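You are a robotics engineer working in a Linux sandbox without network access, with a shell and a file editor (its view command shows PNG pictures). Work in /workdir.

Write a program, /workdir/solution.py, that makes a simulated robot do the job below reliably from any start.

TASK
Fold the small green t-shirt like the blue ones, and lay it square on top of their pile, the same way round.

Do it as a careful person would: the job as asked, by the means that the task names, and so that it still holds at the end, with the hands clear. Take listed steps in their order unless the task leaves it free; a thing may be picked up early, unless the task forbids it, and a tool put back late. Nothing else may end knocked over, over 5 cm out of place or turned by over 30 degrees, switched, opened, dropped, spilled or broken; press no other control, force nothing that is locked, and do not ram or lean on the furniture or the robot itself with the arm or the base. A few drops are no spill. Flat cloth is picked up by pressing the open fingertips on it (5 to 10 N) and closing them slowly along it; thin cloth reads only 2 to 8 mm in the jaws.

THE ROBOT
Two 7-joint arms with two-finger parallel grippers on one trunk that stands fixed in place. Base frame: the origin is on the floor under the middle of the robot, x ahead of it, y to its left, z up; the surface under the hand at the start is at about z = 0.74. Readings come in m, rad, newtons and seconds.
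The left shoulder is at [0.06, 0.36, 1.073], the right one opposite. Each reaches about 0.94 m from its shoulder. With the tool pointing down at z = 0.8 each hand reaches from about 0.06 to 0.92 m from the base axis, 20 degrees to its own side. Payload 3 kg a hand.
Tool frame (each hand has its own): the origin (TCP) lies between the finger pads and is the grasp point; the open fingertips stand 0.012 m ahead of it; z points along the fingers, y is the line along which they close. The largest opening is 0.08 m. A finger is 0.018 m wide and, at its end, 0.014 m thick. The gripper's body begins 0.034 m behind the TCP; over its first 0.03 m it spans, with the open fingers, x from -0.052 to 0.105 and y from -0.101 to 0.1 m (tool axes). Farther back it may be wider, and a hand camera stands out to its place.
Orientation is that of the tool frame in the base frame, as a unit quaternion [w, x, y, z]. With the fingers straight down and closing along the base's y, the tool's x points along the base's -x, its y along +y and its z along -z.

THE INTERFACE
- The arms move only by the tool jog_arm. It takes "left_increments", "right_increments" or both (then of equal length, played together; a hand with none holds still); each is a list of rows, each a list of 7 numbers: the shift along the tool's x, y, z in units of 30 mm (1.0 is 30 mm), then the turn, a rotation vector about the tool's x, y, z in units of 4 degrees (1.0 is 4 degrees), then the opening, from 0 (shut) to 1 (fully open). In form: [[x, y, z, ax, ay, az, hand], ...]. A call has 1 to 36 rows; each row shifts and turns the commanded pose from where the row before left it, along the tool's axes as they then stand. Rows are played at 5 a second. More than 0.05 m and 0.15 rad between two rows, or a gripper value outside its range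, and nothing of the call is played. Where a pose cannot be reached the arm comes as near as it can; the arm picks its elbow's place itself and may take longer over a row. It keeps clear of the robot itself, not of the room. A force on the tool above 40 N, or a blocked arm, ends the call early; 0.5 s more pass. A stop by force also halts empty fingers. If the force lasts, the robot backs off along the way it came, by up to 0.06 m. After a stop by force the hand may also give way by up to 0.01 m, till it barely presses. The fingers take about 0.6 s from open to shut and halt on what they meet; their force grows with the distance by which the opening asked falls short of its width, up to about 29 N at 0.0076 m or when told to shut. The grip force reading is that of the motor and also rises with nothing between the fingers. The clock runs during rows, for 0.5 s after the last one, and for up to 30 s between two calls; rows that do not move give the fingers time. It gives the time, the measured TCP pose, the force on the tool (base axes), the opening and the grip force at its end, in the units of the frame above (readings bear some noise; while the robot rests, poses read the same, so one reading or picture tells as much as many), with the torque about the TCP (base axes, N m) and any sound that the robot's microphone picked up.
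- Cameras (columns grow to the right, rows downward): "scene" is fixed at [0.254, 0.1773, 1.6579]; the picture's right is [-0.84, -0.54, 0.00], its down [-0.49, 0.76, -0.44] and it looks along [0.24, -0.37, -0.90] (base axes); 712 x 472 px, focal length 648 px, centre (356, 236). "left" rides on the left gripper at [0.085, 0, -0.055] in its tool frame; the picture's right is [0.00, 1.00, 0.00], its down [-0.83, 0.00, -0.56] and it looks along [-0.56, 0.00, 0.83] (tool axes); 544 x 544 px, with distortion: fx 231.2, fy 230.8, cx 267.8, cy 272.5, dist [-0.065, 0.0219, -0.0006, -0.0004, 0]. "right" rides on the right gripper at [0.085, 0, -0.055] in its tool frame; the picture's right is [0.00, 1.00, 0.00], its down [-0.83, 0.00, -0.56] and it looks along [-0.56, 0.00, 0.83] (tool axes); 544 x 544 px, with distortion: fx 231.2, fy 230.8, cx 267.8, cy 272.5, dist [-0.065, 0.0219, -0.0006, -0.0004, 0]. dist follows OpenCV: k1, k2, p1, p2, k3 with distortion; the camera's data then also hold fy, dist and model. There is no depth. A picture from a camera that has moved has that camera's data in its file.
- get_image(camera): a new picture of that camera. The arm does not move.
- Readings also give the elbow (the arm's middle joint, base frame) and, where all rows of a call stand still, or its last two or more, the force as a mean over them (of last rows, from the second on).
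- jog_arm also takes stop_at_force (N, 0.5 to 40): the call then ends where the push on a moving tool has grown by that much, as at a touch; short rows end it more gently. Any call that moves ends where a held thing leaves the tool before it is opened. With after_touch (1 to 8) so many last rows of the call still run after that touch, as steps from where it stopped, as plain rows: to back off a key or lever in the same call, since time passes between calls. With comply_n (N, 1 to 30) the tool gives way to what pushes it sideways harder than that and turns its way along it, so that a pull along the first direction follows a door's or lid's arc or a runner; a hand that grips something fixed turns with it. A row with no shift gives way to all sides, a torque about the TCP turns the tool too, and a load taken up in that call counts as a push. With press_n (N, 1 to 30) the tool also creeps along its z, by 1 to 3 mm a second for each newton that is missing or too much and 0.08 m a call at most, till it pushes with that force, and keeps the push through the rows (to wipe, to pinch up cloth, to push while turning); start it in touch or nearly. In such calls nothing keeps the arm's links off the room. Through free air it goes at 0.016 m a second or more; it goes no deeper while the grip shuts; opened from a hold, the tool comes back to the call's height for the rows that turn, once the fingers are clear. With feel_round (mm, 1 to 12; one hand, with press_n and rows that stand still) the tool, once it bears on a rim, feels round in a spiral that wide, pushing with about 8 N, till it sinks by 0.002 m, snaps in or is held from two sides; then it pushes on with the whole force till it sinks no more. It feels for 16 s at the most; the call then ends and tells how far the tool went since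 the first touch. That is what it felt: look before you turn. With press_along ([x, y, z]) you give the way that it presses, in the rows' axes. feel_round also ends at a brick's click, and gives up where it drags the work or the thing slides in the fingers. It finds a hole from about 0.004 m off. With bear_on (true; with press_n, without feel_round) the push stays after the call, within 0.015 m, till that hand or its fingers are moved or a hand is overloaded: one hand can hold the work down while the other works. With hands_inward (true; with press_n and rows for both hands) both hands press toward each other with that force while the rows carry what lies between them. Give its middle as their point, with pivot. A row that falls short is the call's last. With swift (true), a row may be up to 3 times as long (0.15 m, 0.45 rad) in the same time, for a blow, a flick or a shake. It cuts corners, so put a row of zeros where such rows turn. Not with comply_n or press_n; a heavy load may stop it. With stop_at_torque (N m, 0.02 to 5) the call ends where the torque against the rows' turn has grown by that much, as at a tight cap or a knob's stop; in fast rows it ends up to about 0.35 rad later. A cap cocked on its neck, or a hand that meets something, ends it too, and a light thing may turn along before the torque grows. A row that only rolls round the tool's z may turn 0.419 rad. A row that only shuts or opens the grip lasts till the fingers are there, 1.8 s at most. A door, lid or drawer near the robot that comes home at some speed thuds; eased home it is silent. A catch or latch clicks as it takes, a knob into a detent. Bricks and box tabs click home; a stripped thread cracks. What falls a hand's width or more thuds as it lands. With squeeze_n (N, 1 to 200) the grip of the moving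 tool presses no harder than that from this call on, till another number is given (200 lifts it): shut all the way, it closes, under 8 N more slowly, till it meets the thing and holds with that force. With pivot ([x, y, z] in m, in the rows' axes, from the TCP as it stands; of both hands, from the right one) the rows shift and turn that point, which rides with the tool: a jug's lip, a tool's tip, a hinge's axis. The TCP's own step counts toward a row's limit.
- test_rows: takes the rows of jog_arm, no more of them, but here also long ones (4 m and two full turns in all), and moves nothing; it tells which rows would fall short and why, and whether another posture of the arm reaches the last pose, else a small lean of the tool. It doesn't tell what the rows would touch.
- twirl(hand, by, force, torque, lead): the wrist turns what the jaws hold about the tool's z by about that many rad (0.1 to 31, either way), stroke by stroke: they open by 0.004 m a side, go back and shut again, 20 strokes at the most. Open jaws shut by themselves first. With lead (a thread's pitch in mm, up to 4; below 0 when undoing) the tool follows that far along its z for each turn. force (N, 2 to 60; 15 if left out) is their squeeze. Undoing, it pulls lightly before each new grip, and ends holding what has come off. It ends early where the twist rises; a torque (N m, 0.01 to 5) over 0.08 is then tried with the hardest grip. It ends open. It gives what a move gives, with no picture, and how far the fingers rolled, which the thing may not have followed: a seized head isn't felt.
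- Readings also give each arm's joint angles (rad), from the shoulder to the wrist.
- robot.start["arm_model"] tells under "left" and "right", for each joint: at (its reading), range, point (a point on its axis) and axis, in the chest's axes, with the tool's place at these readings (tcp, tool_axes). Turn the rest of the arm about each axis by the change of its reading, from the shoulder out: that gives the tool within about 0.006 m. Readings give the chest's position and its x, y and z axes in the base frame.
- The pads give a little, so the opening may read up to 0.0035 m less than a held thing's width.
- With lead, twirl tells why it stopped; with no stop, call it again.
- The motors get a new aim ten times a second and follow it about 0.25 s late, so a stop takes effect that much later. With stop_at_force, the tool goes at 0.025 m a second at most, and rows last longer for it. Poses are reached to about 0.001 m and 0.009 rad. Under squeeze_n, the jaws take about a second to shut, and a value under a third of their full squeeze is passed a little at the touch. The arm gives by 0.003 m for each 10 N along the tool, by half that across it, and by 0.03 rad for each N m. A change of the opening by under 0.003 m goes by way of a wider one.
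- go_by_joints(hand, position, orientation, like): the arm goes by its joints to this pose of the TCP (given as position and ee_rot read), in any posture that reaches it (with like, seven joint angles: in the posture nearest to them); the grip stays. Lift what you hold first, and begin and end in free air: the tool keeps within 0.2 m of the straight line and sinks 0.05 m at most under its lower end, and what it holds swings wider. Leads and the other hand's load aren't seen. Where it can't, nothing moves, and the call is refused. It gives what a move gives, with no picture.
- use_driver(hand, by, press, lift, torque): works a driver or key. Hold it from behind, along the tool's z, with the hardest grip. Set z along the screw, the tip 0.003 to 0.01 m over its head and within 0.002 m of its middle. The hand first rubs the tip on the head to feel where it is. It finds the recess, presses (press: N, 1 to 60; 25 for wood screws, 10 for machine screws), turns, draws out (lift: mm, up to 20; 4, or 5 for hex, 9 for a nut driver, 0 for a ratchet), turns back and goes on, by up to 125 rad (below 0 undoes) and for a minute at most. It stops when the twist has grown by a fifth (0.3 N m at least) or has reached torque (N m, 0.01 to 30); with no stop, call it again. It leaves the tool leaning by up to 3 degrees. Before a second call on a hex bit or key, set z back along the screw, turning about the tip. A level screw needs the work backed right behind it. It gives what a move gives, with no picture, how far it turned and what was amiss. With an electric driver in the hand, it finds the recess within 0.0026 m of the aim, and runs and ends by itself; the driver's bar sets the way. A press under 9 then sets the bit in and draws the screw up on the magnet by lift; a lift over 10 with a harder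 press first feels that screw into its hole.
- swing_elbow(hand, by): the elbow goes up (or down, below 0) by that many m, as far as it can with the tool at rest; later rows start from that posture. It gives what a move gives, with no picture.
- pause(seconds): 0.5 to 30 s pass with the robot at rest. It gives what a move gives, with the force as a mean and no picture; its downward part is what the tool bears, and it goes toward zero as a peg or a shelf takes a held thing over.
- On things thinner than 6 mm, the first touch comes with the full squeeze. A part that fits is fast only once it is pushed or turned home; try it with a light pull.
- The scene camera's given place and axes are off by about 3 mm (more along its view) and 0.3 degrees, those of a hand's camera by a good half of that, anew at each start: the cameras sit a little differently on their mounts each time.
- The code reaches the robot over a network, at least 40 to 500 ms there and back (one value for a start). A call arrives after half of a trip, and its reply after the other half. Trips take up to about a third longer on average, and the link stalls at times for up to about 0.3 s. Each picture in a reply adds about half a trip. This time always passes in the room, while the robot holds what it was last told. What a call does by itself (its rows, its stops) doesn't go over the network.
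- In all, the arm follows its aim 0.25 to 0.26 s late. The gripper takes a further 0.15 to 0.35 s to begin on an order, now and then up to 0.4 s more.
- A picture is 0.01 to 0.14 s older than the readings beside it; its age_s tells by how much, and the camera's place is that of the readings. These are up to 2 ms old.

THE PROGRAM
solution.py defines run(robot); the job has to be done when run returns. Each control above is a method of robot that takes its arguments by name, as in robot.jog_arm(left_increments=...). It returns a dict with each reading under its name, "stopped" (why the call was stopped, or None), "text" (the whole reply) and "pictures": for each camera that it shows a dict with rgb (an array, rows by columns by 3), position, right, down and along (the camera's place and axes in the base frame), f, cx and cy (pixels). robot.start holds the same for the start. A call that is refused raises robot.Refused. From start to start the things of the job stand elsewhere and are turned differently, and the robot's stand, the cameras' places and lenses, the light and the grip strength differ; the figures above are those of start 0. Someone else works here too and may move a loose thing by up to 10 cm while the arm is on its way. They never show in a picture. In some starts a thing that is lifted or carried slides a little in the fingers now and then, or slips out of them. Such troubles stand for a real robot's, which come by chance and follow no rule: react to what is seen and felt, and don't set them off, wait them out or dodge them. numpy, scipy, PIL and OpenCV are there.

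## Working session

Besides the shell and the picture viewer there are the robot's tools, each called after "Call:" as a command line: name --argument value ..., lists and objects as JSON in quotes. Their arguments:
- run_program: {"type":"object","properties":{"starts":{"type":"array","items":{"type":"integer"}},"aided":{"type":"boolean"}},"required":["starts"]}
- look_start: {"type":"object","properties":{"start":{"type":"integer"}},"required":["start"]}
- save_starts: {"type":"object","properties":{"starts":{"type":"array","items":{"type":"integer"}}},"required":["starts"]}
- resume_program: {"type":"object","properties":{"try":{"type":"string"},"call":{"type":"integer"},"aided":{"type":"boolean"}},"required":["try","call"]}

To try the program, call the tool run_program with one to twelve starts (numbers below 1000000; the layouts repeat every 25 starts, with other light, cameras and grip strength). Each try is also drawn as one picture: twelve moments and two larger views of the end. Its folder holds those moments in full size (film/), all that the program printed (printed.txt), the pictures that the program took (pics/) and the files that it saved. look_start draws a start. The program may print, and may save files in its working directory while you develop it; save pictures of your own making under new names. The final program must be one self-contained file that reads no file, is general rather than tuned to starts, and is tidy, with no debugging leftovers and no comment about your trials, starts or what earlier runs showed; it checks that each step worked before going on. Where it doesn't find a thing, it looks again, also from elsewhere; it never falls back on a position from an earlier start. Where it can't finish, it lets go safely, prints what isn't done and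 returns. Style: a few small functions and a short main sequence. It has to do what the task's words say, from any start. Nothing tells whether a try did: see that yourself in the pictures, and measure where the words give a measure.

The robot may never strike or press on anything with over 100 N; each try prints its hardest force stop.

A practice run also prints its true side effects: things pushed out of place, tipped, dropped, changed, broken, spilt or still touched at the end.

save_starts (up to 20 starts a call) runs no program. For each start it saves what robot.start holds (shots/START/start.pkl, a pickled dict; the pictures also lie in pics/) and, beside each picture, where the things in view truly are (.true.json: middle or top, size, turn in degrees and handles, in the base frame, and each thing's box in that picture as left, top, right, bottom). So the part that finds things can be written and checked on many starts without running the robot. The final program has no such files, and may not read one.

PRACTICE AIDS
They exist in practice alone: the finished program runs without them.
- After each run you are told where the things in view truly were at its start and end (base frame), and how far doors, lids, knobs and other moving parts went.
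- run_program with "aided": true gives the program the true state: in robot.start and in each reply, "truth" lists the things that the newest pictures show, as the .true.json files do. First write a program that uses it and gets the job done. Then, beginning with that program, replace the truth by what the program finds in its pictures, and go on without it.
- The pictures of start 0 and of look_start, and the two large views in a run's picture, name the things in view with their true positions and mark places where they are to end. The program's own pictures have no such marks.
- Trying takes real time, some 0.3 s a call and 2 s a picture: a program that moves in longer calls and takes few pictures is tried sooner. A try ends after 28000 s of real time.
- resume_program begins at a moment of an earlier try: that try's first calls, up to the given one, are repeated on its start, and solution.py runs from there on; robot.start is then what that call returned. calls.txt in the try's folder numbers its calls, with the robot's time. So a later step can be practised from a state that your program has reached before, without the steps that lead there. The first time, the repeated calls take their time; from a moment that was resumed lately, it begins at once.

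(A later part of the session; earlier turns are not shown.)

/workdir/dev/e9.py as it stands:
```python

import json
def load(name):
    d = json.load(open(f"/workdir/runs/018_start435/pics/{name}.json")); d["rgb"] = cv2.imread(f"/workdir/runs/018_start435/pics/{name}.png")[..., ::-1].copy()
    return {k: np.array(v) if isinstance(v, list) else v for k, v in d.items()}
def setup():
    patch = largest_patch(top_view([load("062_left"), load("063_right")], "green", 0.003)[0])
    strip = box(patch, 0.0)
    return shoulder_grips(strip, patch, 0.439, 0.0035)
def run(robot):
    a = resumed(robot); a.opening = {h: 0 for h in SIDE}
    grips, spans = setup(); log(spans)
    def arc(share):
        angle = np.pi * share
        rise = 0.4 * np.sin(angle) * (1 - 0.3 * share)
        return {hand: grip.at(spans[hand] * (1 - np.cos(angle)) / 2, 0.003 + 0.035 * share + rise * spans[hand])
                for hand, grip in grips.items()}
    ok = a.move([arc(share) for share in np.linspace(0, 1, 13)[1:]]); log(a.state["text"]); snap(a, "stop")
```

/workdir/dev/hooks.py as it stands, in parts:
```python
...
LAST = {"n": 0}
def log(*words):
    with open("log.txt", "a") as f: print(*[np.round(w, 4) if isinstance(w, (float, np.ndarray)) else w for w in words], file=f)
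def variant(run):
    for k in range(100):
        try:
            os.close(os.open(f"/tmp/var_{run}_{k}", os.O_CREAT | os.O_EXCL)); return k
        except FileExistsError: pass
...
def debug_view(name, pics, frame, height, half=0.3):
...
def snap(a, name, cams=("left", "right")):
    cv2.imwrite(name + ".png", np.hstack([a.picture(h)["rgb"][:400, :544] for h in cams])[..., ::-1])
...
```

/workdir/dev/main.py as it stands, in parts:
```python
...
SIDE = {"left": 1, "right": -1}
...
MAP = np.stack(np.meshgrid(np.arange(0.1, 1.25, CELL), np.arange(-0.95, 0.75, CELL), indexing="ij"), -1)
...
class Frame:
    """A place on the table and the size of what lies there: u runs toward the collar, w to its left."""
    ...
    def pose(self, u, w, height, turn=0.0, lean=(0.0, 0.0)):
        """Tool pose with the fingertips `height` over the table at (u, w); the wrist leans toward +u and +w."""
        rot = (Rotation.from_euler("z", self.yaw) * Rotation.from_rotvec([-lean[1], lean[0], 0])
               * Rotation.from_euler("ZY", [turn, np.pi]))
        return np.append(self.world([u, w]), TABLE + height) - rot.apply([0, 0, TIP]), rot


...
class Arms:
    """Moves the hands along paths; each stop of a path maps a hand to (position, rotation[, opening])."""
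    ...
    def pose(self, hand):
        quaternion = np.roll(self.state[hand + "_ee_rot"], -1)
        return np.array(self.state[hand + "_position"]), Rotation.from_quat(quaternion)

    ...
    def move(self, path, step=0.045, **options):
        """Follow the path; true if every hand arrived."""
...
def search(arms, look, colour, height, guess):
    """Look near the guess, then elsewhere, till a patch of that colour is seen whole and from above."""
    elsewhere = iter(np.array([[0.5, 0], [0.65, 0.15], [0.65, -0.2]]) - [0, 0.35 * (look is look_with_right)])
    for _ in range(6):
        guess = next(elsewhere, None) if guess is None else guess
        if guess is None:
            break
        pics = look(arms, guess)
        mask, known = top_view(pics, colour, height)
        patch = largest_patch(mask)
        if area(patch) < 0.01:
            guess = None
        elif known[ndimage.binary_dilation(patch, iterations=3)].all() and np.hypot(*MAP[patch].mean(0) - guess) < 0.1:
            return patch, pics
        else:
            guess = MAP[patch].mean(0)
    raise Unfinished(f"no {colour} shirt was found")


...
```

```bash
cd /workdir && python3 - <<'E'
s=open('dev/e9.py').read()
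s=s[:s.index("    ok = a.move([arc(share)")]+'''    a.move([arc(share) for share in np.linspace(0, 1, 13)[1:10]])
    here = {h: a.pose(h) for h in SIDE}
    apart = here["left"][0] - here["right"][0]; apart /= np.linalg.norm(apart)
    for k in range(1, 8):
        a.move([{h: (here[h][0] + apart * 0.002 * k * s, here[h][1]) for h, s in SIDE.items()}])
        log("apart", np.linalg.norm(a.pose("left")[0] - a.pose("right")[0]))
        if a.state["stopped"] or np.linalg.norm(a.state["left_force"]) > 15: break
'''
open('dev/e9.py','w').write(s)
E
cat dev/main.py dev/hooks.py dev/e9.py > solution.py
```

```text
(no output)
```

Call:
resume_program --try "018_start435" --call 56

```text
start 435: the program ran to its end; ended at 99 s after 8 calls; force stops 0; side effects: shop tee is still touched; picture: runs/021_start435/film.png
truly, at the start (base frame, m): small green t-shirt middle [0.66, 0.181, 0.742]; folded blue t-shirt middle [0.666, -0.364, 0.771], turned -65.0 degrees; folded blue t-shirt middle [0.673, -0.359, 0.75], turned -67.0 degrees
truly, at the end (base frame, m): small green t-shirt middle [0.496, 0.032, 0.767]; folded blue t-shirt middle [0.666, -0.364, 0.771], turned -65.0 degrees; folded blue t-shirt middle [0.673, -0.359, 0.75], turned -67.0 degrees
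```

```bash
cd /workdir; sed -E 's/ q=\[[^]]*\]//g' runs/021_start435/log.txt | cut -c1-300
```

```text
{'left': np.float64(0.37655839667113444), 'right': np.float64(0.3786113465187781)}
M run:661 t=93.0 23:28:33 | l [0.4683, 0.1058, 0.8596] F[-0.3, -0.6, -0.5] o=0.004 g=24.9 | r [0.4557, -0.039, 0.8582] F[-1.1, 0.4, 0.2] o=0.0027 g=23.6
M run:665 t=93.8 23:28:41 | l [0.4692, 0.1085, 0.8588] F[-0.5, -0.8, -1.6] o=0.004 g=25.2 | r [0.4555, -0.0411, 0.8596] F[0.5, 0.8, 0.6] o=0.0027 g=23.3
apart 0.1502
M run:665 t=94.6 23:28:49 | l [0.469, 0.1098, 0.8606] F[-0.2, -1.9, 0.0] o=0.0039 g=25.2 | r [0.4556, -0.0433, 0.8585] F[1.0, 1.8, -0.3] o=0.0027 g=23.1
apart 0.1537
M run:665 t=95.4 23:28:55 | l [0.4699, 0.1111, 0.8599] F[0.2, -2.0, -0.9] o=0.0039 g=25.6 | r [0.4554, -0.0442, 0.8575] F[0.7, 1.7, 0.3] o=0.0027 g=22.9
apart 0.156
M run:665 t=96.2 23:29:02 | l [0.4692, 0.113, 0.8599] F[-0.1, -3.4, -0.2] o=0.0039 g=25.4 | r [0.4554, -0.0467, 0.8587] F[-0.2, 3.3, 0.9] o=0.0027 g=23.3
apart 0.1603
M run:665 t=97.0 23:29:09 | l [0.4689, 0.1159, 0.86] F[-1.4, -3.6, 0.2] o=0.0039 g=25.3 | r [0.4542, -0.0489, 0.8587] F[0.6, 3.8, -0.7] o=0.0027 g=23.3
apart 0.1655
M run:665 t=97.9 23:29:18 | l [0.4685, 0.118, 0.8597] F[0.5, -5.3, -0.2] o=0.0039 g=25.5 | r [0.454, -0.0507, 0.8585] F[0.9, 6.3, -0.3] o=0.0027 g=23.2
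apart 0.1693
M run:665 t=98.7 23:29:25 | l [0.4701, 0.1193, 0.8596] F[0.8, -4.7, 0.2] o=0.0039 g=25.7 | r [0.4551, -0.0524, 0.8581] F[0.5, 5.9, -0.5] o=0.0027 g=23.2
apart 0.1724
```

```bash
cd /workdir && cat > dev/inject.py <<'E'

RUN = "22"
FAULTS = [("arc", 0, "right", 4), ("arc", 0, "right", 7), ("arc", 1, "right", 6), ("arc", 1, "left", 10),
          ("arc", 2, "left", 3), ("arc", 2, "right", 6), ("arc", 2, "left", 9),
          ("draw", 0, "right", 0.15), ("draw", 0, "right", 0.45), ("draw", 0, "right", 0.8),
          ("shift", (0, 3, 4)), ("shift", (2,), "pile")]
V = {"arcs": 0, "draws": 0, "finds": 0, "piles": 0}
_plain_move = Arms.move
def drop(a, hand):
    for o in (0.03, 0.03, 0.03, 0.0): _plain_move(a, [{hand: (*a.pose(hand), o)}])
    a.state["stopped"] = "slip"; log("INJECT slip", hand, a.state[hand + "_opening"]); snap(a, "slip", ("scene", hand)); a.state["stopped"] = "slip"
    return False
def _faulty_move(a, path, step=0.045, **o):
    f = V["fault"]; name = sys._getframe(1).f_code.co_name
    if name == "turn_over" and len(path) == 12:
        V["arcs"] += 1
        if f[0] == "arc" and f[1] == V["arcs"] - 1:
            _plain_move(a, path[:f[3]], step); return drop(a, f[2])
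    if name == "draw_onto_pile" and step == 0.025:
        V["draws"] += 1
        if f[0] == "draw" and V["draws"] == 1:
            P = np.array([s["right"][0] for s in path]); d = np.r_[0, np.cumsum(np.linalg.norm(np.diff(P, axis=0), axis=1))]
            end = np.array([np.interp(f[3] * d[-1], d, P[:, i]) for i in range(3)])
            _plain_move(a, [s for s, x in zip(path, d) if x < f[3] * d[-1]] + [{"right": (end, *path[-1]["right"][1:])}], step); return drop(a, "right")
    return _plain_move(a, path, step, **o)
Arms.move = _faulty_move
_plain_find = find_shirt
def find_shirt(*args):
    patch = _plain_find(*args); f = V["fault"]; V["finds"] += 1
    debug_view("look%02d" % V["finds"], LAST["pics"][:1], Frame(MAP[patch].mean(0), 0), args[2])
    name = sys._getframe(1).f_code.co_name; key = name + str(V.setdefault(name, 0)); V[name] += 1
    if f[0] == "shift" and key in (("slide_into_reach0", "lay_on_pile0") if len(f) == 2 else ("fold_side1", "lay_on_pile1")):
        log("INJECT shift", key); patch = np.roll(patch, (8, 20) if key != "lay_on_pile1" else (-5, 7), (0, 1))
    return patch
_plain_pile = find_pile
def find_pile(*args):
    p = _plain_pile(*args); V["piles"] += 1
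    if V["fault"][-1] == "pile" and V["piles"] == 1: p.origin = p.origin + [0.06, -0.06]; log("INJECT pile")
    return p
_plain_run = run
def run(robot):
    k = variant(RUN); V["fault"] = FAULTS[k % len(FAULTS)]; log("VARIANT", k, V["fault"]); _plain_run(robot)
E
rm -f /tmp/var_22_*; sed -i 's/if area(patch) < 0.01:/if area(patch) < 0.02:/' dev/main.py; grep -n "area(patch) <" dev/main.py; cat dev/main.py dev/hooks.py dev/inject.py > solution.py; python3 -c "import solution"; cat dev/sum.py
```

```text
265:        if area(patch) < 0.02:
import sys,glob,re
out=[]
for d in [d for r in sys.argv[1].split(',') for d in glob.glob(f'runs/{r}_*')]:
    try: L=open(d+'/log.txt').read().split('\n')
    except: print(d,'no log'); continue
    v=int(L[0].split()[1]) if L[0].startswith('VARIANT') else int(d.split('start')[-1]); s=(f'V{v} ' if L[0].startswith('VAR') else '')+f'{d[5:]} '
    ts=re.findall(r't=([\d.]+) (\S+)','\n'.join(L)); s+=f'[{ts[0][1][:5]}-{ts[-1][1][:5]} {ts[-1][0]}s]'
    for l in L:
        if l.startswith('M '):
            g='/'.join('%.1f(%.0f)'%(1000*float(o),float(g)) for o,g in re.findall(r'o=(\S+) g=(\S+)',l) if float(o)<0.018)
            if g and len(sys.argv)<=3: s+=f' {l.split()[1][:2]}:'+g
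        elif l and not l.startswith('VARIANT'): s+=' |'+l[:int(sys.argv[2]) if len(sys.argv)>2 else 110]
    out.append((v,s))
for v,s in sorted(out): print(s)
```

Call:
run_program --starts '[500,502,503,504,505,506,507,509,511,515,516,519]'

```text
start 500: the program ran to its end; ended at 180 s after 102 calls; force stops 0; side effects: none; picture: runs/022_start500/film.png
truly, at the start (base frame, m): small green t-shirt middle [0.496, 0.048, 0.742]; folded blue t-shirt middle [0.419, -0.398, 0.771], turned -115.0 degrees; folded blue t-shirt middle [0.428, -0.394, 0.75], turned -118.0 degrees
truly, at the end (base frame, m): small green t-shirt middle [0.418, -0.4, 0.793]; folded blue t-shirt middle [0.418, -0.398, 0.771], turned -115.0 degrees; folded blue t-shirt middle [0.428, -0.394, 0.75], turned -118.0 degrees
The green shirt lies folded on the pile.

start 502: the program ran to its end; ended at 91 s after 50 calls; force stops 0; side effects: none; picture: runs/022_start502/film.png
truly, at the start (base frame, m): small green t-shirt middle [0.542, 0.006, 0.742]; folded blue t-shirt middle [0.433, -0.423, 0.771], turned -69.0 degrees; folded blue t-shirt middle [0.441, -0.414, 0.75], turned -71.0 degrees
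truly, at the end (base frame, m): small green t-shirt middle [0.532, -0.008, 0.753]
Not done: a hand did not get where it was sent (out of reach)

start 503: the program ran to its end; ended at 101 s after 59 calls; force stops 0; side effects: none; picture: runs/022_start503/film.png
truly, at the start (base frame, m): small green t-shirt middle [0.494, 0.133, 0.742]; folded blue t-shirt middle [0.531, -0.332, 0.771], turned -111.0 degrees; folded blue t-shirt middle [0.54, -0.328, 0.75], turned -114.0 degrees
truly, at the end (base frame, m): small green t-shirt middle [0.506, 0.052, 0.751]
Not done: a hand did not get where it was sent (out of reach)

start 504: the program ran to its end; ended at 212 s after 120 calls; force stops 0; side effects: none; picture: runs/022_start504/film.png
truly, at the start (base frame, m): small green t-shirt middle [0.558, -0.02, 0.742]; folded blue t-shirt middle [0.573, -0.525, 0.771], turned -98.0 degrees; folded blue t-shirt middle [0.583, -0.528, 0.75], turned -101.0 degrees
truly, at the end (base frame, m): small green t-shirt middle [0.574, -0.522, 0.793]; folded blue t-shirt middle [0.573, -0.525, 0.771], turned -98.0 degrees; folded blue t-shirt middle [0.583, -0.528, 0.75], turned -101.0 degrees
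The green shirt lies folded on the pile.

start 505: the program ran to its end; ended at 205 s after 102 calls; force stops 0; side effects: none; picture: runs/022_start505/film.png
truly, at the start (base frame, m): small green t-shirt middle [0.584, 0.101, 0.742]; folded blue t-shirt middle [0.486, -0.383, 0.771], turned -80.0 degrees; folded blue t-shirt middle [0.496, -0.371, 0.75], turned -83.0 degrees
truly, at the end (base frame, m): small green t-shirt middle [0.485, -0.379, 0.792]; folded blue t-shirt middle [0.485, -0.383, 0.771], turned -80.0 degrees; folded blue t-shirt middle [0.496, -0.371, 0.75], turned -83.0 degrees
The green shirt lies folded on the pile.

start 506: the program ran to its end; ended at 97 s after 57 calls; force stops 0; side effects: none; picture: runs/022_start506/film.png
truly, at the start (base frame, m): small green t-shirt middle [0.509, 0.071, 0.742]; folded blue t-shirt middle [0.538, -0.318, 0.771], turned -81.0 degrees; folded blue t-shirt middle [0.549, -0.307, 0.75], turned -83.0 degrees
truly, at the end (base frame, m): small green t-shirt middle [0.38, 0.065, 0.754]
Not done: a hand did not get where it was sent (out of reach)

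start 507: the program ran to its end; ended at 190 s after 113 calls; force stops 0; side effects: none; picture: runs/022_start507/film.png
truly, at the start (base frame, m): small green t-shirt middle [0.626, 0.09, 0.742]; folded blue t-shirt middle [0.497, -0.37, 0.771], turned -87.0 degrees; folded blue t-shirt middle [0.509, -0.364, 0.75], turned -89.0 degrees
truly, at the end (base frame, m): small green t-shirt middle [0.491, -0.376, 0.793]; folded blue t-shirt middle [0.487, -0.37, 0.771], turned -87.0 degrees; folded blue t-shirt middle [0.507, -0.364, 0.75], turned -89.0 degrees
The green shirt lies folded on the pile.

start 509: the program ran to its end; ended at 140 s after 75 calls; force stops 0; side effects: none; picture: runs/022_start509/film.png
truly, at the start (base frame, m): small green t-shirt middle [0.476, 0.037, 0.742]; folded blue t-shirt middle [0.457, -0.377, 0.771], turned -81.0 degrees; folded blue t-shirt middle [0.468, -0.367, 0.75], turned -84.0 degrees
truly, at the end (base frame, m): small green t-shirt middle [0.4, 0.04, 0.752]
Not done: a hand did not get where it was sent (out of reach)

start 511: the program ran to its end; ended at 163 s after 94 calls; force stops 0; side effects: none; picture: runs/022_start511/film.png
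truly, at the start (base frame, m): small green t-shirt middle [0.544, -0.025, 0.742]; folded blue t-shirt middle [0.533, -0.491, 0.771], turned -96.0 degrees; folded blue t-shirt middle [0.543, -0.493, 0.75], turned -98.0 degrees
truly, at the end (base frame, m): small green t-shirt middle [0.536, -0.476, 0.794]; folded blue t-shirt middle [0.529, -0.49, 0.771], turned -95.0 degrees; folded blue t-shirt middle [0.542, -0.493, 0.75], turned -98.0 degrees
The green shirt lies folded on the pile.

start 515: the program ran to its end; ended at 168 s after 91 calls; force stops 0; side effects: none; picture: runs/022_start515/film.png
truly, at the start (base frame, m): small green t-shirt middle [0.545, -0.069, 0.742]; folded blue t-shirt middle [0.498, -0.54, 0.771], turned -57.0 degrees; folded blue t-shirt middle [0.503, -0.534, 0.75], turned -60.0 degrees
truly, at the end (base frame, m): small green t-shirt middle [0.5, -0.543, 0.792]; folded blue t-shirt middle [0.497, -0.54, 0.771], turned -57.0 degrees; folded blue t-shirt middle [0.503, -0.534, 0.75], turned -60.0 degrees
The green shirt lies folded on the pile.

start 516: the program ran to its end; ended at 175 s after 111 calls; force stops 0; side effects: none; picture: runs/022_start516/film.png
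truly, at the start (base frame, m): small green t-shirt middle [0.597, 0.107, 0.742]; folded blue t-shirt middle [0.636, -0.35, 0.771], turned -122.0 degrees; folded blue t-shirt middle [0.644, -0.348, 0.75], turned -125.0 degrees
truly, at the end (base frame, m): small green t-shirt middle [0.63, -0.349, 0.793]; folded blue t-shirt middle [0.636, -0.35, 0.771], turned -122.0 degrees; folded blue t-shirt middle [0.644, -0.348, 0.75], turned -125.0 degrees
The green shirt lies folded on the pile.

start 519: the program ran to its end; ended at 214 s after 129 calls; force stops 0; side effects: none; picture: runs/022_start519/film.png
truly, at the start (base frame, m): small green t-shirt middle [0.555, 0.122, 0.742]; folded blue t-shirt middle [0.554, -0.409, 0.771], turned -99.0 degrees; folded blue t-shirt middle [0.564, -0.412, 0.75], turned -102.0 degrees
truly, at the end (base frame, m): small green t-shirt middle [0.695, -0.429, 0.767]; folded blue t-shirt middle [0.554, -0.409, 0.771], turned -99.0 degrees; folded blue t-shirt middle [0.564, -0.412, 0.75], turned -102.0 degrees
Not done: the folded shirt is not on the pile
```

```bash
cd /workdir; python3 dev/sum.py 022 130 | cut -c1-1500
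```

```text
V0 022_start511 [23:31-23:54 162.8s] |pile (0.527 -0.490 -5.2 0.215x0.173 h0.034) |shirt (0.531 -0.026 2.9) -0.037 _f:2.3(28)/2.5(28) _f:2.3(27)/2.5(28) dr:0.0(16) |INJECT slip right 0.0 _f:2.3(27)/0.0(16) |misfit 0.0011 _f:2.6(28)/3.2(28) _f:2.4(28)/3.2(28) |misfit 0.0012 _f:3.8(28)/2.6(28) _f:3.8(28)/2.5(28) |misfit 0.0009 |strip (0.520 -0.042 4.4 0.437x0.182) |shirt (0.520 -0.042 4.4 0.437x0.182) -0.021 _f:4.7(28)/2.4(24) _f:4.6(28)/2.3(25) |packet (0.405 -0.059 194.6 0.217x0.199) |pile (0.527 -0.491 -5.2 0.217x0.175 h0.030) |pile (0.527 -0.490 -5.5 0.218x0.177 h0.026) |pushed (0.807 -0.519 -6.3 0.212x0.195) off [ 0.0662 -0.0003] -0.8 _f:2.4(27) _f:2.4(27) |final [0.0079 0.0118] 6.5 0.224x0.198
V1 022_start507 [23:31-23:57 189.3s] |pile (0.495 -0.370 3.8 0.216x0.173 h0.036) |shirt (0.617 0.094 -19.5) 0.090 goal (0.597 0.034 -7.5) 0.025 |shirt (0.598 0.036 -8.0) 0.027 _f:3.9(28)/2.7(27) _f:3.9(28)/2.6(27) dr:0.0(33) |INJECT slip right 0.0 _f:3.9(28)/0.0(34) |misfit 0.0019 _f:4.2(28) _f:4.1(28) |misfit 0.0021 _f:3.1(28)/3.2(28) _f:3.0(27)/2.7(28) |misfit 0.0007 |strip (0.585 0.021 -7.9 0.443x0.198) |shirt (0.585 0.021 -7.9 0.443x0.198) 0.020 goal (0.545 0.021 -7.9) -0.017 _f:3.9(28)/3.6(28) _f:3.9(28)/3.6(27) |packet (0.430 0.038 170.8 0.223x0.195) |pile (0.495 -0.369 3.8 0.217x0.175 h0.034) |hover True [320, 48, 0] |pile (0.495 -0.369 3.7 0.217x0.175 h0.034) |pushed (0.790 -0.349 5.1 0.226x0.194) off [ 0.0741 -0.0017] 1.3 _f:4.0(19) _f:3.5(27) |final [ 0.0056 -0.007 ] -4.1 0.222x0.194
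V2 022_start500 [23:31-23:55 179.9s] |pile (0.414 -0.398 -24.9 0.220x0.176 h0.034) |shirt (0.483 0.047 -7.9) 0.010 goal (0.523 0.027 -7.9) -0.022 |shirt (0.521 0.028 -7.9) -0.021 _f:2.2(24)/2.8(24) _f:2.2(24)/2.8(24) |misfit 0.0008 _f:2.7(24)/2.4(24) _f:2.5(24)/2.4(24) dr:0.3(19) |INJECT slip right 0.0003 _f:0.3(19)/2.4(24) |misfit 0.0009 _f:5.4(4) _f:3.4(24) |misfit 0.0011 |strip (0.516 0.035 -8.1 0.443x0.188) |shirt (0.516 0.035 -8.1 0.443x0.188) -0.014 _f:6.4(17)/3.1(24) _f:5.5(15)/3.1(24) |packet (0.390 0.052 172.3 0.224x0.200) |pile (0.414 -0.398 -25.0 0.219x0.175 h0.034) |pile (0.414 -0.398 -25.1 0.218x0.175 h0.034) |pushed (0.677 -0.521 -22.3 0.221x0.196) off [ 0.0709 -0.0059] 2.8 _f:6.7(4) _f:5.7(2) |final [ 0.0099 -0.0004] 1.9 0.225x0.196
V3 022_start505 [23:31-23:56 204.0s] |pile (0.484 -0.385 10.4 0.217x0.175 h0.034) |shirt (0.575 0.098 15.9) 0.081 goal (0.555 0.018 -2.1) -0.017 |shirt (0.550 0.023 1.4) -0.011 _f:2.4(22)/2.9(22) _f:2.5(22)/2.9(22) |misfit 0.0035 |hover True [59, 8, 0] _f:3.1(22)/3.7(23) _f:2.7(22)/3.6(23) dr:0.1(28) |INJECT slip left 0.0001 _f:2.7(22)/0.1(28) |misfit 0.0011 |hover True [396, 144, 0] _f:2.5(22) _f:2.5(22) |misfit 0.0010 |strip (0.542 0.034 -3.2 0.443x0.195) |shirt (0.542 0.034 -3.2 0.443x0.195) -0.025 _f:3.1(22)/3.3(22) _f:2.9(21)/2.9(22) |packet (0.422 0.044 178.8 0.227x0.207) |pile (0.484 -0.385 10.3 0.216x0.174 h0.036) |pile (0.484 -0.385 10.2 0.217x0.174 h0.036) |pushed (0.772 -0.334 12.6 0.227x0.207) off [ 0.07   -0.0059] 2.4 _f:3.3(23) _f:3.3(23) |final [ 0.0126 -0.0011] -0.8 0.222x0.203
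V4 022_start506 [23:31-23:49 96.6s] |pile (0.534 -0.318 9.9 0.217x0.175 h0.034) |shirt (0.497 0.071 -1.8) -0.002 _f:2.4(28)/3.0(28) _f:2.4(28)/3.0(28) |misfit 0.0010 |hover True [92, 20, 0] _f:2.4(28)/3.2(28) _f:2.4(27)/2.7(28) |misfit 0.0008 |strip (0.487 0.070 -0.1 0.446x0.178) |shirt (0.487 0.070 -0.1 0.446x0.178) 0.008 _f:4.9(27)/4.2(28) _f:4.0(26)/4.0(27) dr:0.1(23) |INJECT slip left 0.0001 _f:0.1(22)/4.0(26) _f:3.6(28)/2.8(28) _f:3.9(29)/2.8(28) |FAIL _faulty_move:668 None []
V5 022_start503 [23:31-23:46 100.5s] |pile (0.532 -0.332 -21.0 0.216x0.174 h0.032) |shirt (0.486 0.129 8.4) 0.016 goal (0.506 0.049 8.4) -0.014 |shirt (0.506 0.051 8.6) -0.013 _f:2.5(24)/2.7(24) _f:2.4(24)/2.4(24) |misfit 0.0016 _f:5.1(5)/2.4(24) _f:4.6(4)/2.6(24) |misfit 0.0009 |strip (0.496 0.044 10.2 0.442x0.180) |shirt (0.496 0.044 10.2 0.442x0.180) -0.005 _f:8.3(4)/4.4(24) _f:3.4(24)/3.7(24) dr:0.0(19) |INJECT slip right 0.0 _f:3.4(24)/0.0(19) |FAIL _faulty_move:668 None ['left hand out of reach, approached as far as the arm can: row 12 (row 12: the arm would meet the othe
V6 022_start502 [23:31-23:45 90.8s] |pile (0.429 -0.423 21.9 0.217x0.174 h0.036) |shirt (0.529 0.006 -3.8) -0.034 _f:2.5(24)/3.5(25) _f:2.6(25)/2.9(25) |misfit 0.0008 |hover True [84, 20, 0] _f:2.2(40)/1.8(25) _f:2.5(25)/1.8(26) |misfit 0.0006 |strip (0.520 0.006 -1.9 0.442x0.184) |shirt (0.520 0.006 -1.9 0.442x0.184) -0.025 _f:5.2(24)/2.8(24) _f:5.2(24)/3.1(24) dr:0.2(6) |INJECT slip left 0.0002 _f:0.2(6)/3.1(24) |FAIL _faulty_move:668 None ['left hand out of reach, approached as far as the arm can: row 12 (row 12: joint 1 at its end (1 is at |FAIL _faulty_move:668 None ['left hand out of reach, approached as far as the arm can: row 5 (row 5: joint 1 at its end (1 is at t
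V7 022_start504 [23:31-23:57 211.2s] |pile (0.571 -0.523 -8.0 0.215x0.174 h0.034) |shirt (0.548 -0.022 14.6) -0.001 _f:2.3(25)/1.9(23) _f:2.5(24)/1.9(24) |misfit 0.0013 |hover True [88, 20, 0] _f:2.8(25)/2.7(26) _f:2.7(25)/2.7(25) |misfit 0.0010 |strip (0.541 -0.032 15.6 0.438x0.181) |shirt (0.541 -0.032 15.6 0.438x0.181) 0.012 goal (0.521 -0.012 9.6) -0.029 _f:2.6(25)/2.7(26) _f:2.2(25)/2.7(25) |packet (0.398 -0.031 190.3 0.224x0.186) |pile (0.570 -0.523 -8.0 0.213x0.172 h0.036) |pile (0.571 -0.524 -8.2 0.215x0.173 h0.034) |pushed (0.861 -0.562 -5.9 0.223x0.183) off [ 0.0734 -0.0012] 2.3 _f:3.4(26) _f:3.4(26) dr:0.2(1) |INJECT slip right 0.0002 |pile (0.571 -0.524 -8.1 0.215x0.173 h0.034) |pile (0.571 -0.524 -8.3 0.214x0.174 h0.034) |pushed (0.860 -0.567 -8.0 0.220x0.184) off [ 0.075  -0.0017] 0.3 _f:3.5(26) _f:3.5(26) |final [0.0111 0.0037] 2.2 0.222x0.181
V8 022_start519 [23:32-23:54 213.6s] |pile (0.554 -0.411 -9.2 0.216x0.175 h0.030) |shirt (0.546 0.120 0.8) 0.037 goal (0.546 0.020 0.8) -0.017 |shirt (0.543 0.022 0.9) -0.018 _f:2.4(26)/3.5(3) _f:2.4(27)/2.5(27) |misfit 0.0021 _f:2.6(28)/2.1(27) _f:2.6(26)/2.0(27) |misfit 0.0009 |strip (0.528 0.021 1.6 0.442x0.186) |shirt (0.528 0.021 1.6 0.442x0.186) -0.030 _f:2.2(27)/2.9(27) _f:2.2(27)/2.9(27) |packet (0.409 0.021 181.7 0.222x0.188) |pile (0.553 -0.411 -9.2 0.215x0.172 h0.034) |pile (0.554 -0.410 -8.9 0.214x0.173 h0.034) |pushed (0.844 -0.462 -6.9 0.217x0.187) off [ 0.0791 -0.0102] 2.0 _f:7.3(4) _f:3.5(26) dr:0.0(18) |INJECT slip right 0.0 |pushed (0.695 -0.431 -9.0 0.184x0.170) off [-0.0564  0.0009] -0.1 |hover False [3104, 2244, 1532] |pushed (0.697 -0.431 -7.9 0.181x0.170) off [-0.0532 -0.0001] 0.9 |hover False [3224, 2260, 1455] |pushed (0.696 -0.431 -8.1 0.184x0.170) off [-0.0552  0.0003] 0.7 |hover False [3267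, 2364, 1588] |pushed (0.696 -0.430 -7.6 0.182x0.171) off [-0.054  -0.0004] 1.3 |hover False [3431, 2503, 1668] |pushed (0.696 -0.430 -7.9 0.184x0.171) off [-0.0551  0.0002] 1.0 |hover False [3467, 2560, 1715] |pushed (0.696 -0.431 -7.6 0.182x0.170) off [-0.0545 -0.0006] 1.3 |hover False [2868, 1980, 1380] |UNFINISHED the folded shirt is not on the pile |final [0.1437 0.0014] 1.3 0.182x0.170
V9 022_start516 [23:32-23:56 175.2s] |pile (0.633 -0.350 -32.1 0.215x0.173 h0.040) |shirt (0.586 0.106 6.5) 0.072 goal (0.586 0.026 0.5) 0.021 |shirt (0.584 0.027 1.7) 0.023 _f:2.6(29)/1.4(30) _f:2.6(29)/1.4(29) |misfit 0.0027 |hover True [72, 16, 0] _f:2.5(28)/3.3(29) _f:2.5(27)/3.3(29) |misfit 0.0011 |strip (0.575 0.024 2.4 0.444x0.181) |shirt (0.575 0.024 2.4 0.444x0.181) 0.015 goal (0.555 0.024 -3.6) -0.019 _f:3.8(29)/2.8(29) _f:3.7(29)/2.5(29) |packet (0.436 0.032 178.8 0.222x0.191) |pile (0.634 -0.350 -32.1 0.217x0.174 h0.038) |pile (0.634 -0.350 -32.2 0.217x0.175 h0.036) |pushed (0.880 -0.512 -32.3 0.224x0.194) off [ 0.0733 -0.0061] -0.1 _f:4.1(29) _f:4.1(29) dr:0.0(1) |INJECT slip right 0.0 |pushed (0.676 -0.383 -33.6 0.192x0.187) off [-0.1514 -0.0041] -1.4 |hover True [612, 296, 140] _f:3.4(29) _f:3.4(29) |final [ 0.0046 -0.004 ] -3.3 0.219x0.191
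V10 022_start509 [23:32-23:47 140.3s] |pile (0.453 -0.376 9.5 0.218x0.176 h0.034) |INJECT shift slide_into_reach0 |shirt (0.482 0.075 -1.5) 0.013 goal (0.522 0.055 -1.5) -0.019 |hover False [9283, 7240, 5500] |shirt (0.466 0.035 -1.5) 0.029 goal (0.526 0.035 -1.5) -0.031 |shirt (0.526 0.037 -1.7) -0.031 _f:2.4(26)/3.0(26) _f:2.4(26)/3.0(26) |misfit 0.0009 |hover True [136, 32, 0] _f:2.4(25)/2.2(26) _f:2.4(25)/2.2(26) |misfit 0.0009 |strip (0.516 0.036 0.0 0.440x0.176) |shirt (0.516 0.036 0.0 0.440x0.176) -0.021 _f:5.5(26)/3.3(25) _f:5.0(24)/3.3(26) |packet (0.390 0.035 181.2 0.225x0.182) |INJECT shift lay_on_pile0 |pile (0.453 -0.376 9.3 0.218x0.176 h0.034) |hover False [6543, 5292, 4312] |FAIL _faulty_move:668 None ['right hand out of reach, approached as far as the arm can: row 16 (row 16: joint 7 at its end (1 is a |UNFINISHED a hand did not get where it was sent (out of reach) |final [0.0045 0.4195] -8.4 0.228x0.184
V11 022_start515 [23:32-23:54 167.4s] |pile (0.496 -0.541 32.9 0.217x0.174 h0.034) |INJECT pile |shirt (0.534 -0.073 15.8) 0.054 goal (0.534 -0.013 9.8) -0.020 |shirt (0.536 -0.016 10.3) -0.019 _f:2.2(22)/3.0(23) _f:2.2(21)/3.0(23) |misfit 0.0008 |hover True [212, 104, 32] _f:2.3(21)/2.2(22) _f:2.6(21)/2.0(22) |INJECT shift fold_side1 |misfit 0.0010 |strip (0.542 0.023 12.0 0.438x0.184) |shirt (0.542 0.023 12.0 0.438x0.184) 0.007 |hover False [10256, 8172, 6235] |hover True [244, 52, 0] _f:6.1(18)/2.5(22) _f:5.7(20)/2.4(21) |packet (0.384 -0.046 191.8 0.236x0.188) |pile (0.495 -0.540 32.6 0.217x0.174 h0.032) |INJECT shift lay_on_pile1 |pile (0.495 -0.541 33.0 0.216x0.174 h0.034) |pushed (0.739 -0.366 34.6 0.233x0.186) off [0.0751 0.0111] 1.6 |hover True [1040, 607, 219] _f:3.2(26) _f:3.2(21) |final [ 0.01  -0.005] 3.5 0.232x0.187
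```

```bash
cd /workdir && for s in 506 503 502 509; do echo == $s; grep -v "^M drop" runs/022_start$s/log.txt | tail -9 | sed -E 's/ F\[[^]]*\]//g; s/ g=[0-9.]*//g; s/M _faulty_move:[0-9]*//; s/ [0-9:]{8}//' | cut -c1-420; done
python3 - <<'E'
import cv2,numpy as np,glob
rows=[]
for s in (506,503,502):
    d=f'runs/022_start{s}/'
    L=sorted(glob.glob(d+'look*.png'))
    a=cv2.resize(cv2.imread(d+'slip.png')[:, :544],(480,353)); a=np.vstack([a,np.zeros((47,480,3),'u1')])
    b=cv2.resize(cv2.imread(L[-1]),(400,400),interpolation=cv2.INTER_AREA)
    f=cv2.imread(sorted(glob.glob(d+'film/*.png'))[-1])
    rows.append(np.hstack([a,b,f]))
cv2.imwrite('dev/a.png',np.vstack(rows))
E
```

```text
== 506
 t=74.8 | l [0.4706, 0.2209, 1.1118] o=0.06 q=[0.066, -0.264, 0.213, 2.213, 0.115, 1.384, 0.237] | r [0.4692, -0.0792, 1.1112] o=0.0602 q=[0.337, -0.084, 0.218, 2.032, 0.126, 1.365, 0.518]
 t=79.7 | l [0.6725, 0.083, 0.8401] o=0.0363 q=[-0.344, 1.019, 0.962, 1.593, -0.827, 1.08, -0.792] | r [0.6874, -0.0174, 0.84] o=0.036 q=[0.253, 0.846, 0.298, 1.426, -0.162, 0.953, -0.951]
 t=81.7 | l [0.6737, 0.0842, 0.7627] o=0.0363 q=[-0.307, 1.157, 0.895, 1.552, -0.92, 0.986, -0.777] | r [0.6879, -0.0158, 0.7633] o=0.036 q=[0.272, 0.993, 0.276, 1.375, -0.183, 0.855, -0.948]
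 t=85.4 | l [0.6737, 0.0839, 0.7592] o=0.0036 q=[-0.3, 1.162, 0.888, 1.545, -0.918, 0.986, -0.775] | r [0.6886, -0.0153, 0.7589] o=0.0028 q=[0.265, 1.0, 0.281, 1.382, -0.18, 0.829, -0.955]
 t=89.9 | l [0.3196, 0.1077, 0.7825] o=0.0039 q=[-0.661, 0.689, 1.093, 2.674, -1.279, 0.557, -0.068] | r [0.2985, 0.0112, 0.789] o=0.0028 q=[0.468, 0.361, 0.447, 2.573, -0.141, 0.246, -0.457]
 t=91.7 | l [0.2852, 0.1087, 0.8704] o=0.0505 q=[-1.127, 0.698, 1.67, 2.831, -1.0, 0.731, -0.173] | r [0.2577, 0.0129, 0.8675] o=0.0504 q=[0.426, 0.044, 0.644, 2.669, 0.204, 0.424, -0.614]
 t=94.6 | l [0.484, 0.2015, 1.1164] o=0.0598 q=[-1.513, 0.508, 2.028, 2.117, -0.349, 1.477, 0.705] | r [0.4788, -0.0619, 1.1177] o=0.0604 q=[0.164, -0.014, 0.428, 1.929, 0.073, 1.422, 0.548]
FAIL _faulty_move:668 None []
 t=96.6 | l [0.4825, 0.2008, 1.236] o=0.0598 q=[-1.501, 0.483, 2.119, 1.824, -0.291, 1.759, 0.696] | r [0.4769, -0.0619, 1.2386] o=0.0604 q=[0.166, -0.01, 0.422, 1.616, 0.072, 1.73, 0.565]
== 503
 t=77.1 | l [0.6815, 0.1457, 0.756] o=0.0083 q=[0.134, 0.833, 0.201, 1.696, -0.115, 0.675, -1.028] | r [0.6992, 0.0045, 0.7563] o=0.0044 q=[0.274, 1.084, 0.328, 1.239, -0.279, 0.911, -1.131]
 t=79.5 | l [0.4923, 0.1147, 0.8996] o=0.0034 q=[0.126, 0.147, 0.37, 2.393, 0.054, 0.635, -0.944] | r [0.5217, -0.0302, 0.8956] o=0.0037 q=[0.122, 0.363, 0.492, 2.117, -0.133, 0.756, -1.058]
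INJECT slip right 0.0
 t=86.1 | l [0.6789, 0.1487, 0.7783] o=0.0034 q=[0.11, 0.773, 0.222, 1.738, -0.122, 0.684, -1.025] | r [0.6996, 0.0022, 0.7793] o=0.0 q=[0.262, 1.037, 0.34, 1.264, -0.276, 0.941, -1.129]
 t=88.5 | l [0.6806, 0.1499, 0.9007] o=0.0503 q=[0.073, 0.552, 0.267, 1.759, -0.077, 0.887, -1.038] | r [0.6993, 0.0042, 0.8978] o=0.0498 q=[0.237, 0.845, 0.38, 1.292, -0.236, 1.105, -1.131]
 t=91.7 | l [0.4781, 0.1788, 1.1091] o=0.06 q=[0.152, -0.199, 0.216, 2.155, 0.108, 1.367, 0.339] | r [0.4773, -0.1184, 1.1113] o=0.0601 q=[0.216, -0.124, 0.26, 2.072, 0.122, 1.372, 0.442]
 t=98.3 | l [0.6484, 0.1624, 0.8823] o=0.0361 q=[2.402, -1.117, -1.85, 1.815, -1.049, 1.213, -0.162] | r [0.6473, 0.0625, 0.887] o=0.036 q=[0.328, 0.836, 0.389, 1.335, -0.229, 1.101, -0.799]
FAIL _faulty_move:668 None ['left hand out of reach, approached as far as the arm can: row 12 (row 12: the arm would meet the other arm; short by 0.009 m and 0.035 rad)', 'right hand out of reach, approached as far as the arm can: row 12 (row 12: the arm would meet the other arm; short by 0.015 m and 0.07 rad)']
 t=100.5 | l [0.6468, 0.162, 1.0017] o=0.0503 q=[2.334, -0.997, -1.672, 1.772, -0.897, 1.363, -0.194] | r [0.6456, 0.0633, 1.0072] o=0.0499 q=[0.323, 0.707, 0.417, 1.239, -0.182, 1.318, -0.805]
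== 502
 t=66.8 | l [0.397, 0.0848, 0.8623] o=0.0052 q=[0.143, 0.103, 0.517, 2.597, 0.068, 0.487, -1.007] | r [0.3892, -0.0645, 0.861] o=0.0031 q=[0.206, 0.122, 0.499, 2.58, 0.056, 0.475, -0.878]
INJECT slip left 0.0002
 t=74.6 | l [0.7181, 0.0715, 0.7757] o=0.0002 q=[0.187, 0.974, 0.279, 1.374, -0.211, 0.878, -1.112] | r [0.7174, -0.0788, 0.7777] o=0.0031 q=[0.183, 0.953, 0.265, 1.407, -0.187, 0.855, -1.063]
 t=77.7 | l [0.7165, 0.0749, 0.897] o=0.0496 q=[0.152, 0.759, 0.321, 1.426, -0.173, 1.037, -1.121] | r [0.7176, -0.0781, 0.9007] o=0.0501 q=[0.155, 0.749, 0.307, 1.431, -0.152, 1.037, -1.075]
 t=80.9 | l [0.5036, 0.1576, 1.1096] o=0.0598 q=[0.187, -0.098, 0.204, 2.049, 0.096, 1.375, 0.361] | r [0.5012, -0.1401, 1.1096] o=0.0599 q=[0.218, -0.086, 0.206, 2.035, 0.103, 1.37, 0.393]
 t=88.6 | l [0.6675, -0.0057, 0.8774] o=0.0356 q=[2.857, -1.543, -1.571, 1.342, -1.44, 1.611, -0.489] | r [0.6978, -0.0942, 0.86] o=0.0362 q=[0.106, 0.747, 0.332, 1.557, -0.178, 0.937, -0.792]
FAIL _faulty_move:668 None ['left hand out of reach, approached as far as the arm can: row 12 (row 12: joint 1 at its end (1 is at the shoulder); short by 0.018 m and 0.087 rad)']
 t=90.8 | l [0.6641, -0.0055, 0.9407] o=0.0497 q=[2.857, -1.372, -1.616, 1.337, -1.264, 1.609, -0.497] | r [0.6975, -0.0936, 0.9451] o=0.0504 q=[0.089, 0.627, 0.361, 1.527, -0.143, 1.084, -0.81]
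FAIL _faulty_move:668 None ['left hand out of reach, approached as far as the arm can: row 5 (row 5: joint 1 at its end (1 is at the shoulder); short by 0.022 m and 0.0 rad)']
== 509
 t=127.2 | r [0.4711, 0.0789, 0.9508] o=0.0599 q=[0.253, 0.356, 0.597, 1.991, -0.258, 0.869, -0.59]
 t=130.5 | r [0.4722, 0.0802, 0.8414] o=0.0798 q=[0.119, 0.654, 0.724, 1.983, -0.637, 0.745, -1.93]
hover False [6543, 5292, 4312]
 t=133.2 | r [0.4717, 0.0789, 0.9619] o=0.0798 q=[-0.017, 0.436, 0.902, 1.972, -0.426, 0.934, -2.054]
 t=137.5 | r [0.4546, 0.1184, 1.0339] o=0.0599 q=[-0.15, 1.679, 1.997, 1.709, -1.47, 1.92, -3.641]
FAIL _faulty_move:668 None ['right hand out of reach, approached as far as the arm can: row 16 (row 16: joint 7 at its end (1 is at the shoulder); short by 0.004 m and 0.105 rad)']
UNFINISHED a hand did not get where it was sent (out of reach)
final [0.0045 0.4195] -8.4 0.228x0.184
 t=140.3 | l [0.491, 0.3957, 1.2335] o=0.0599 q=[-0.754, -0.319, 0.567, 1.902, 0.126, 1.707, -0.227] | r [0.4549, 0.1201, 1.1546] o=0.0599 q=[0.04, 1.587, 2.243, 1.475, -1.485, 2.157, -3.641]
```

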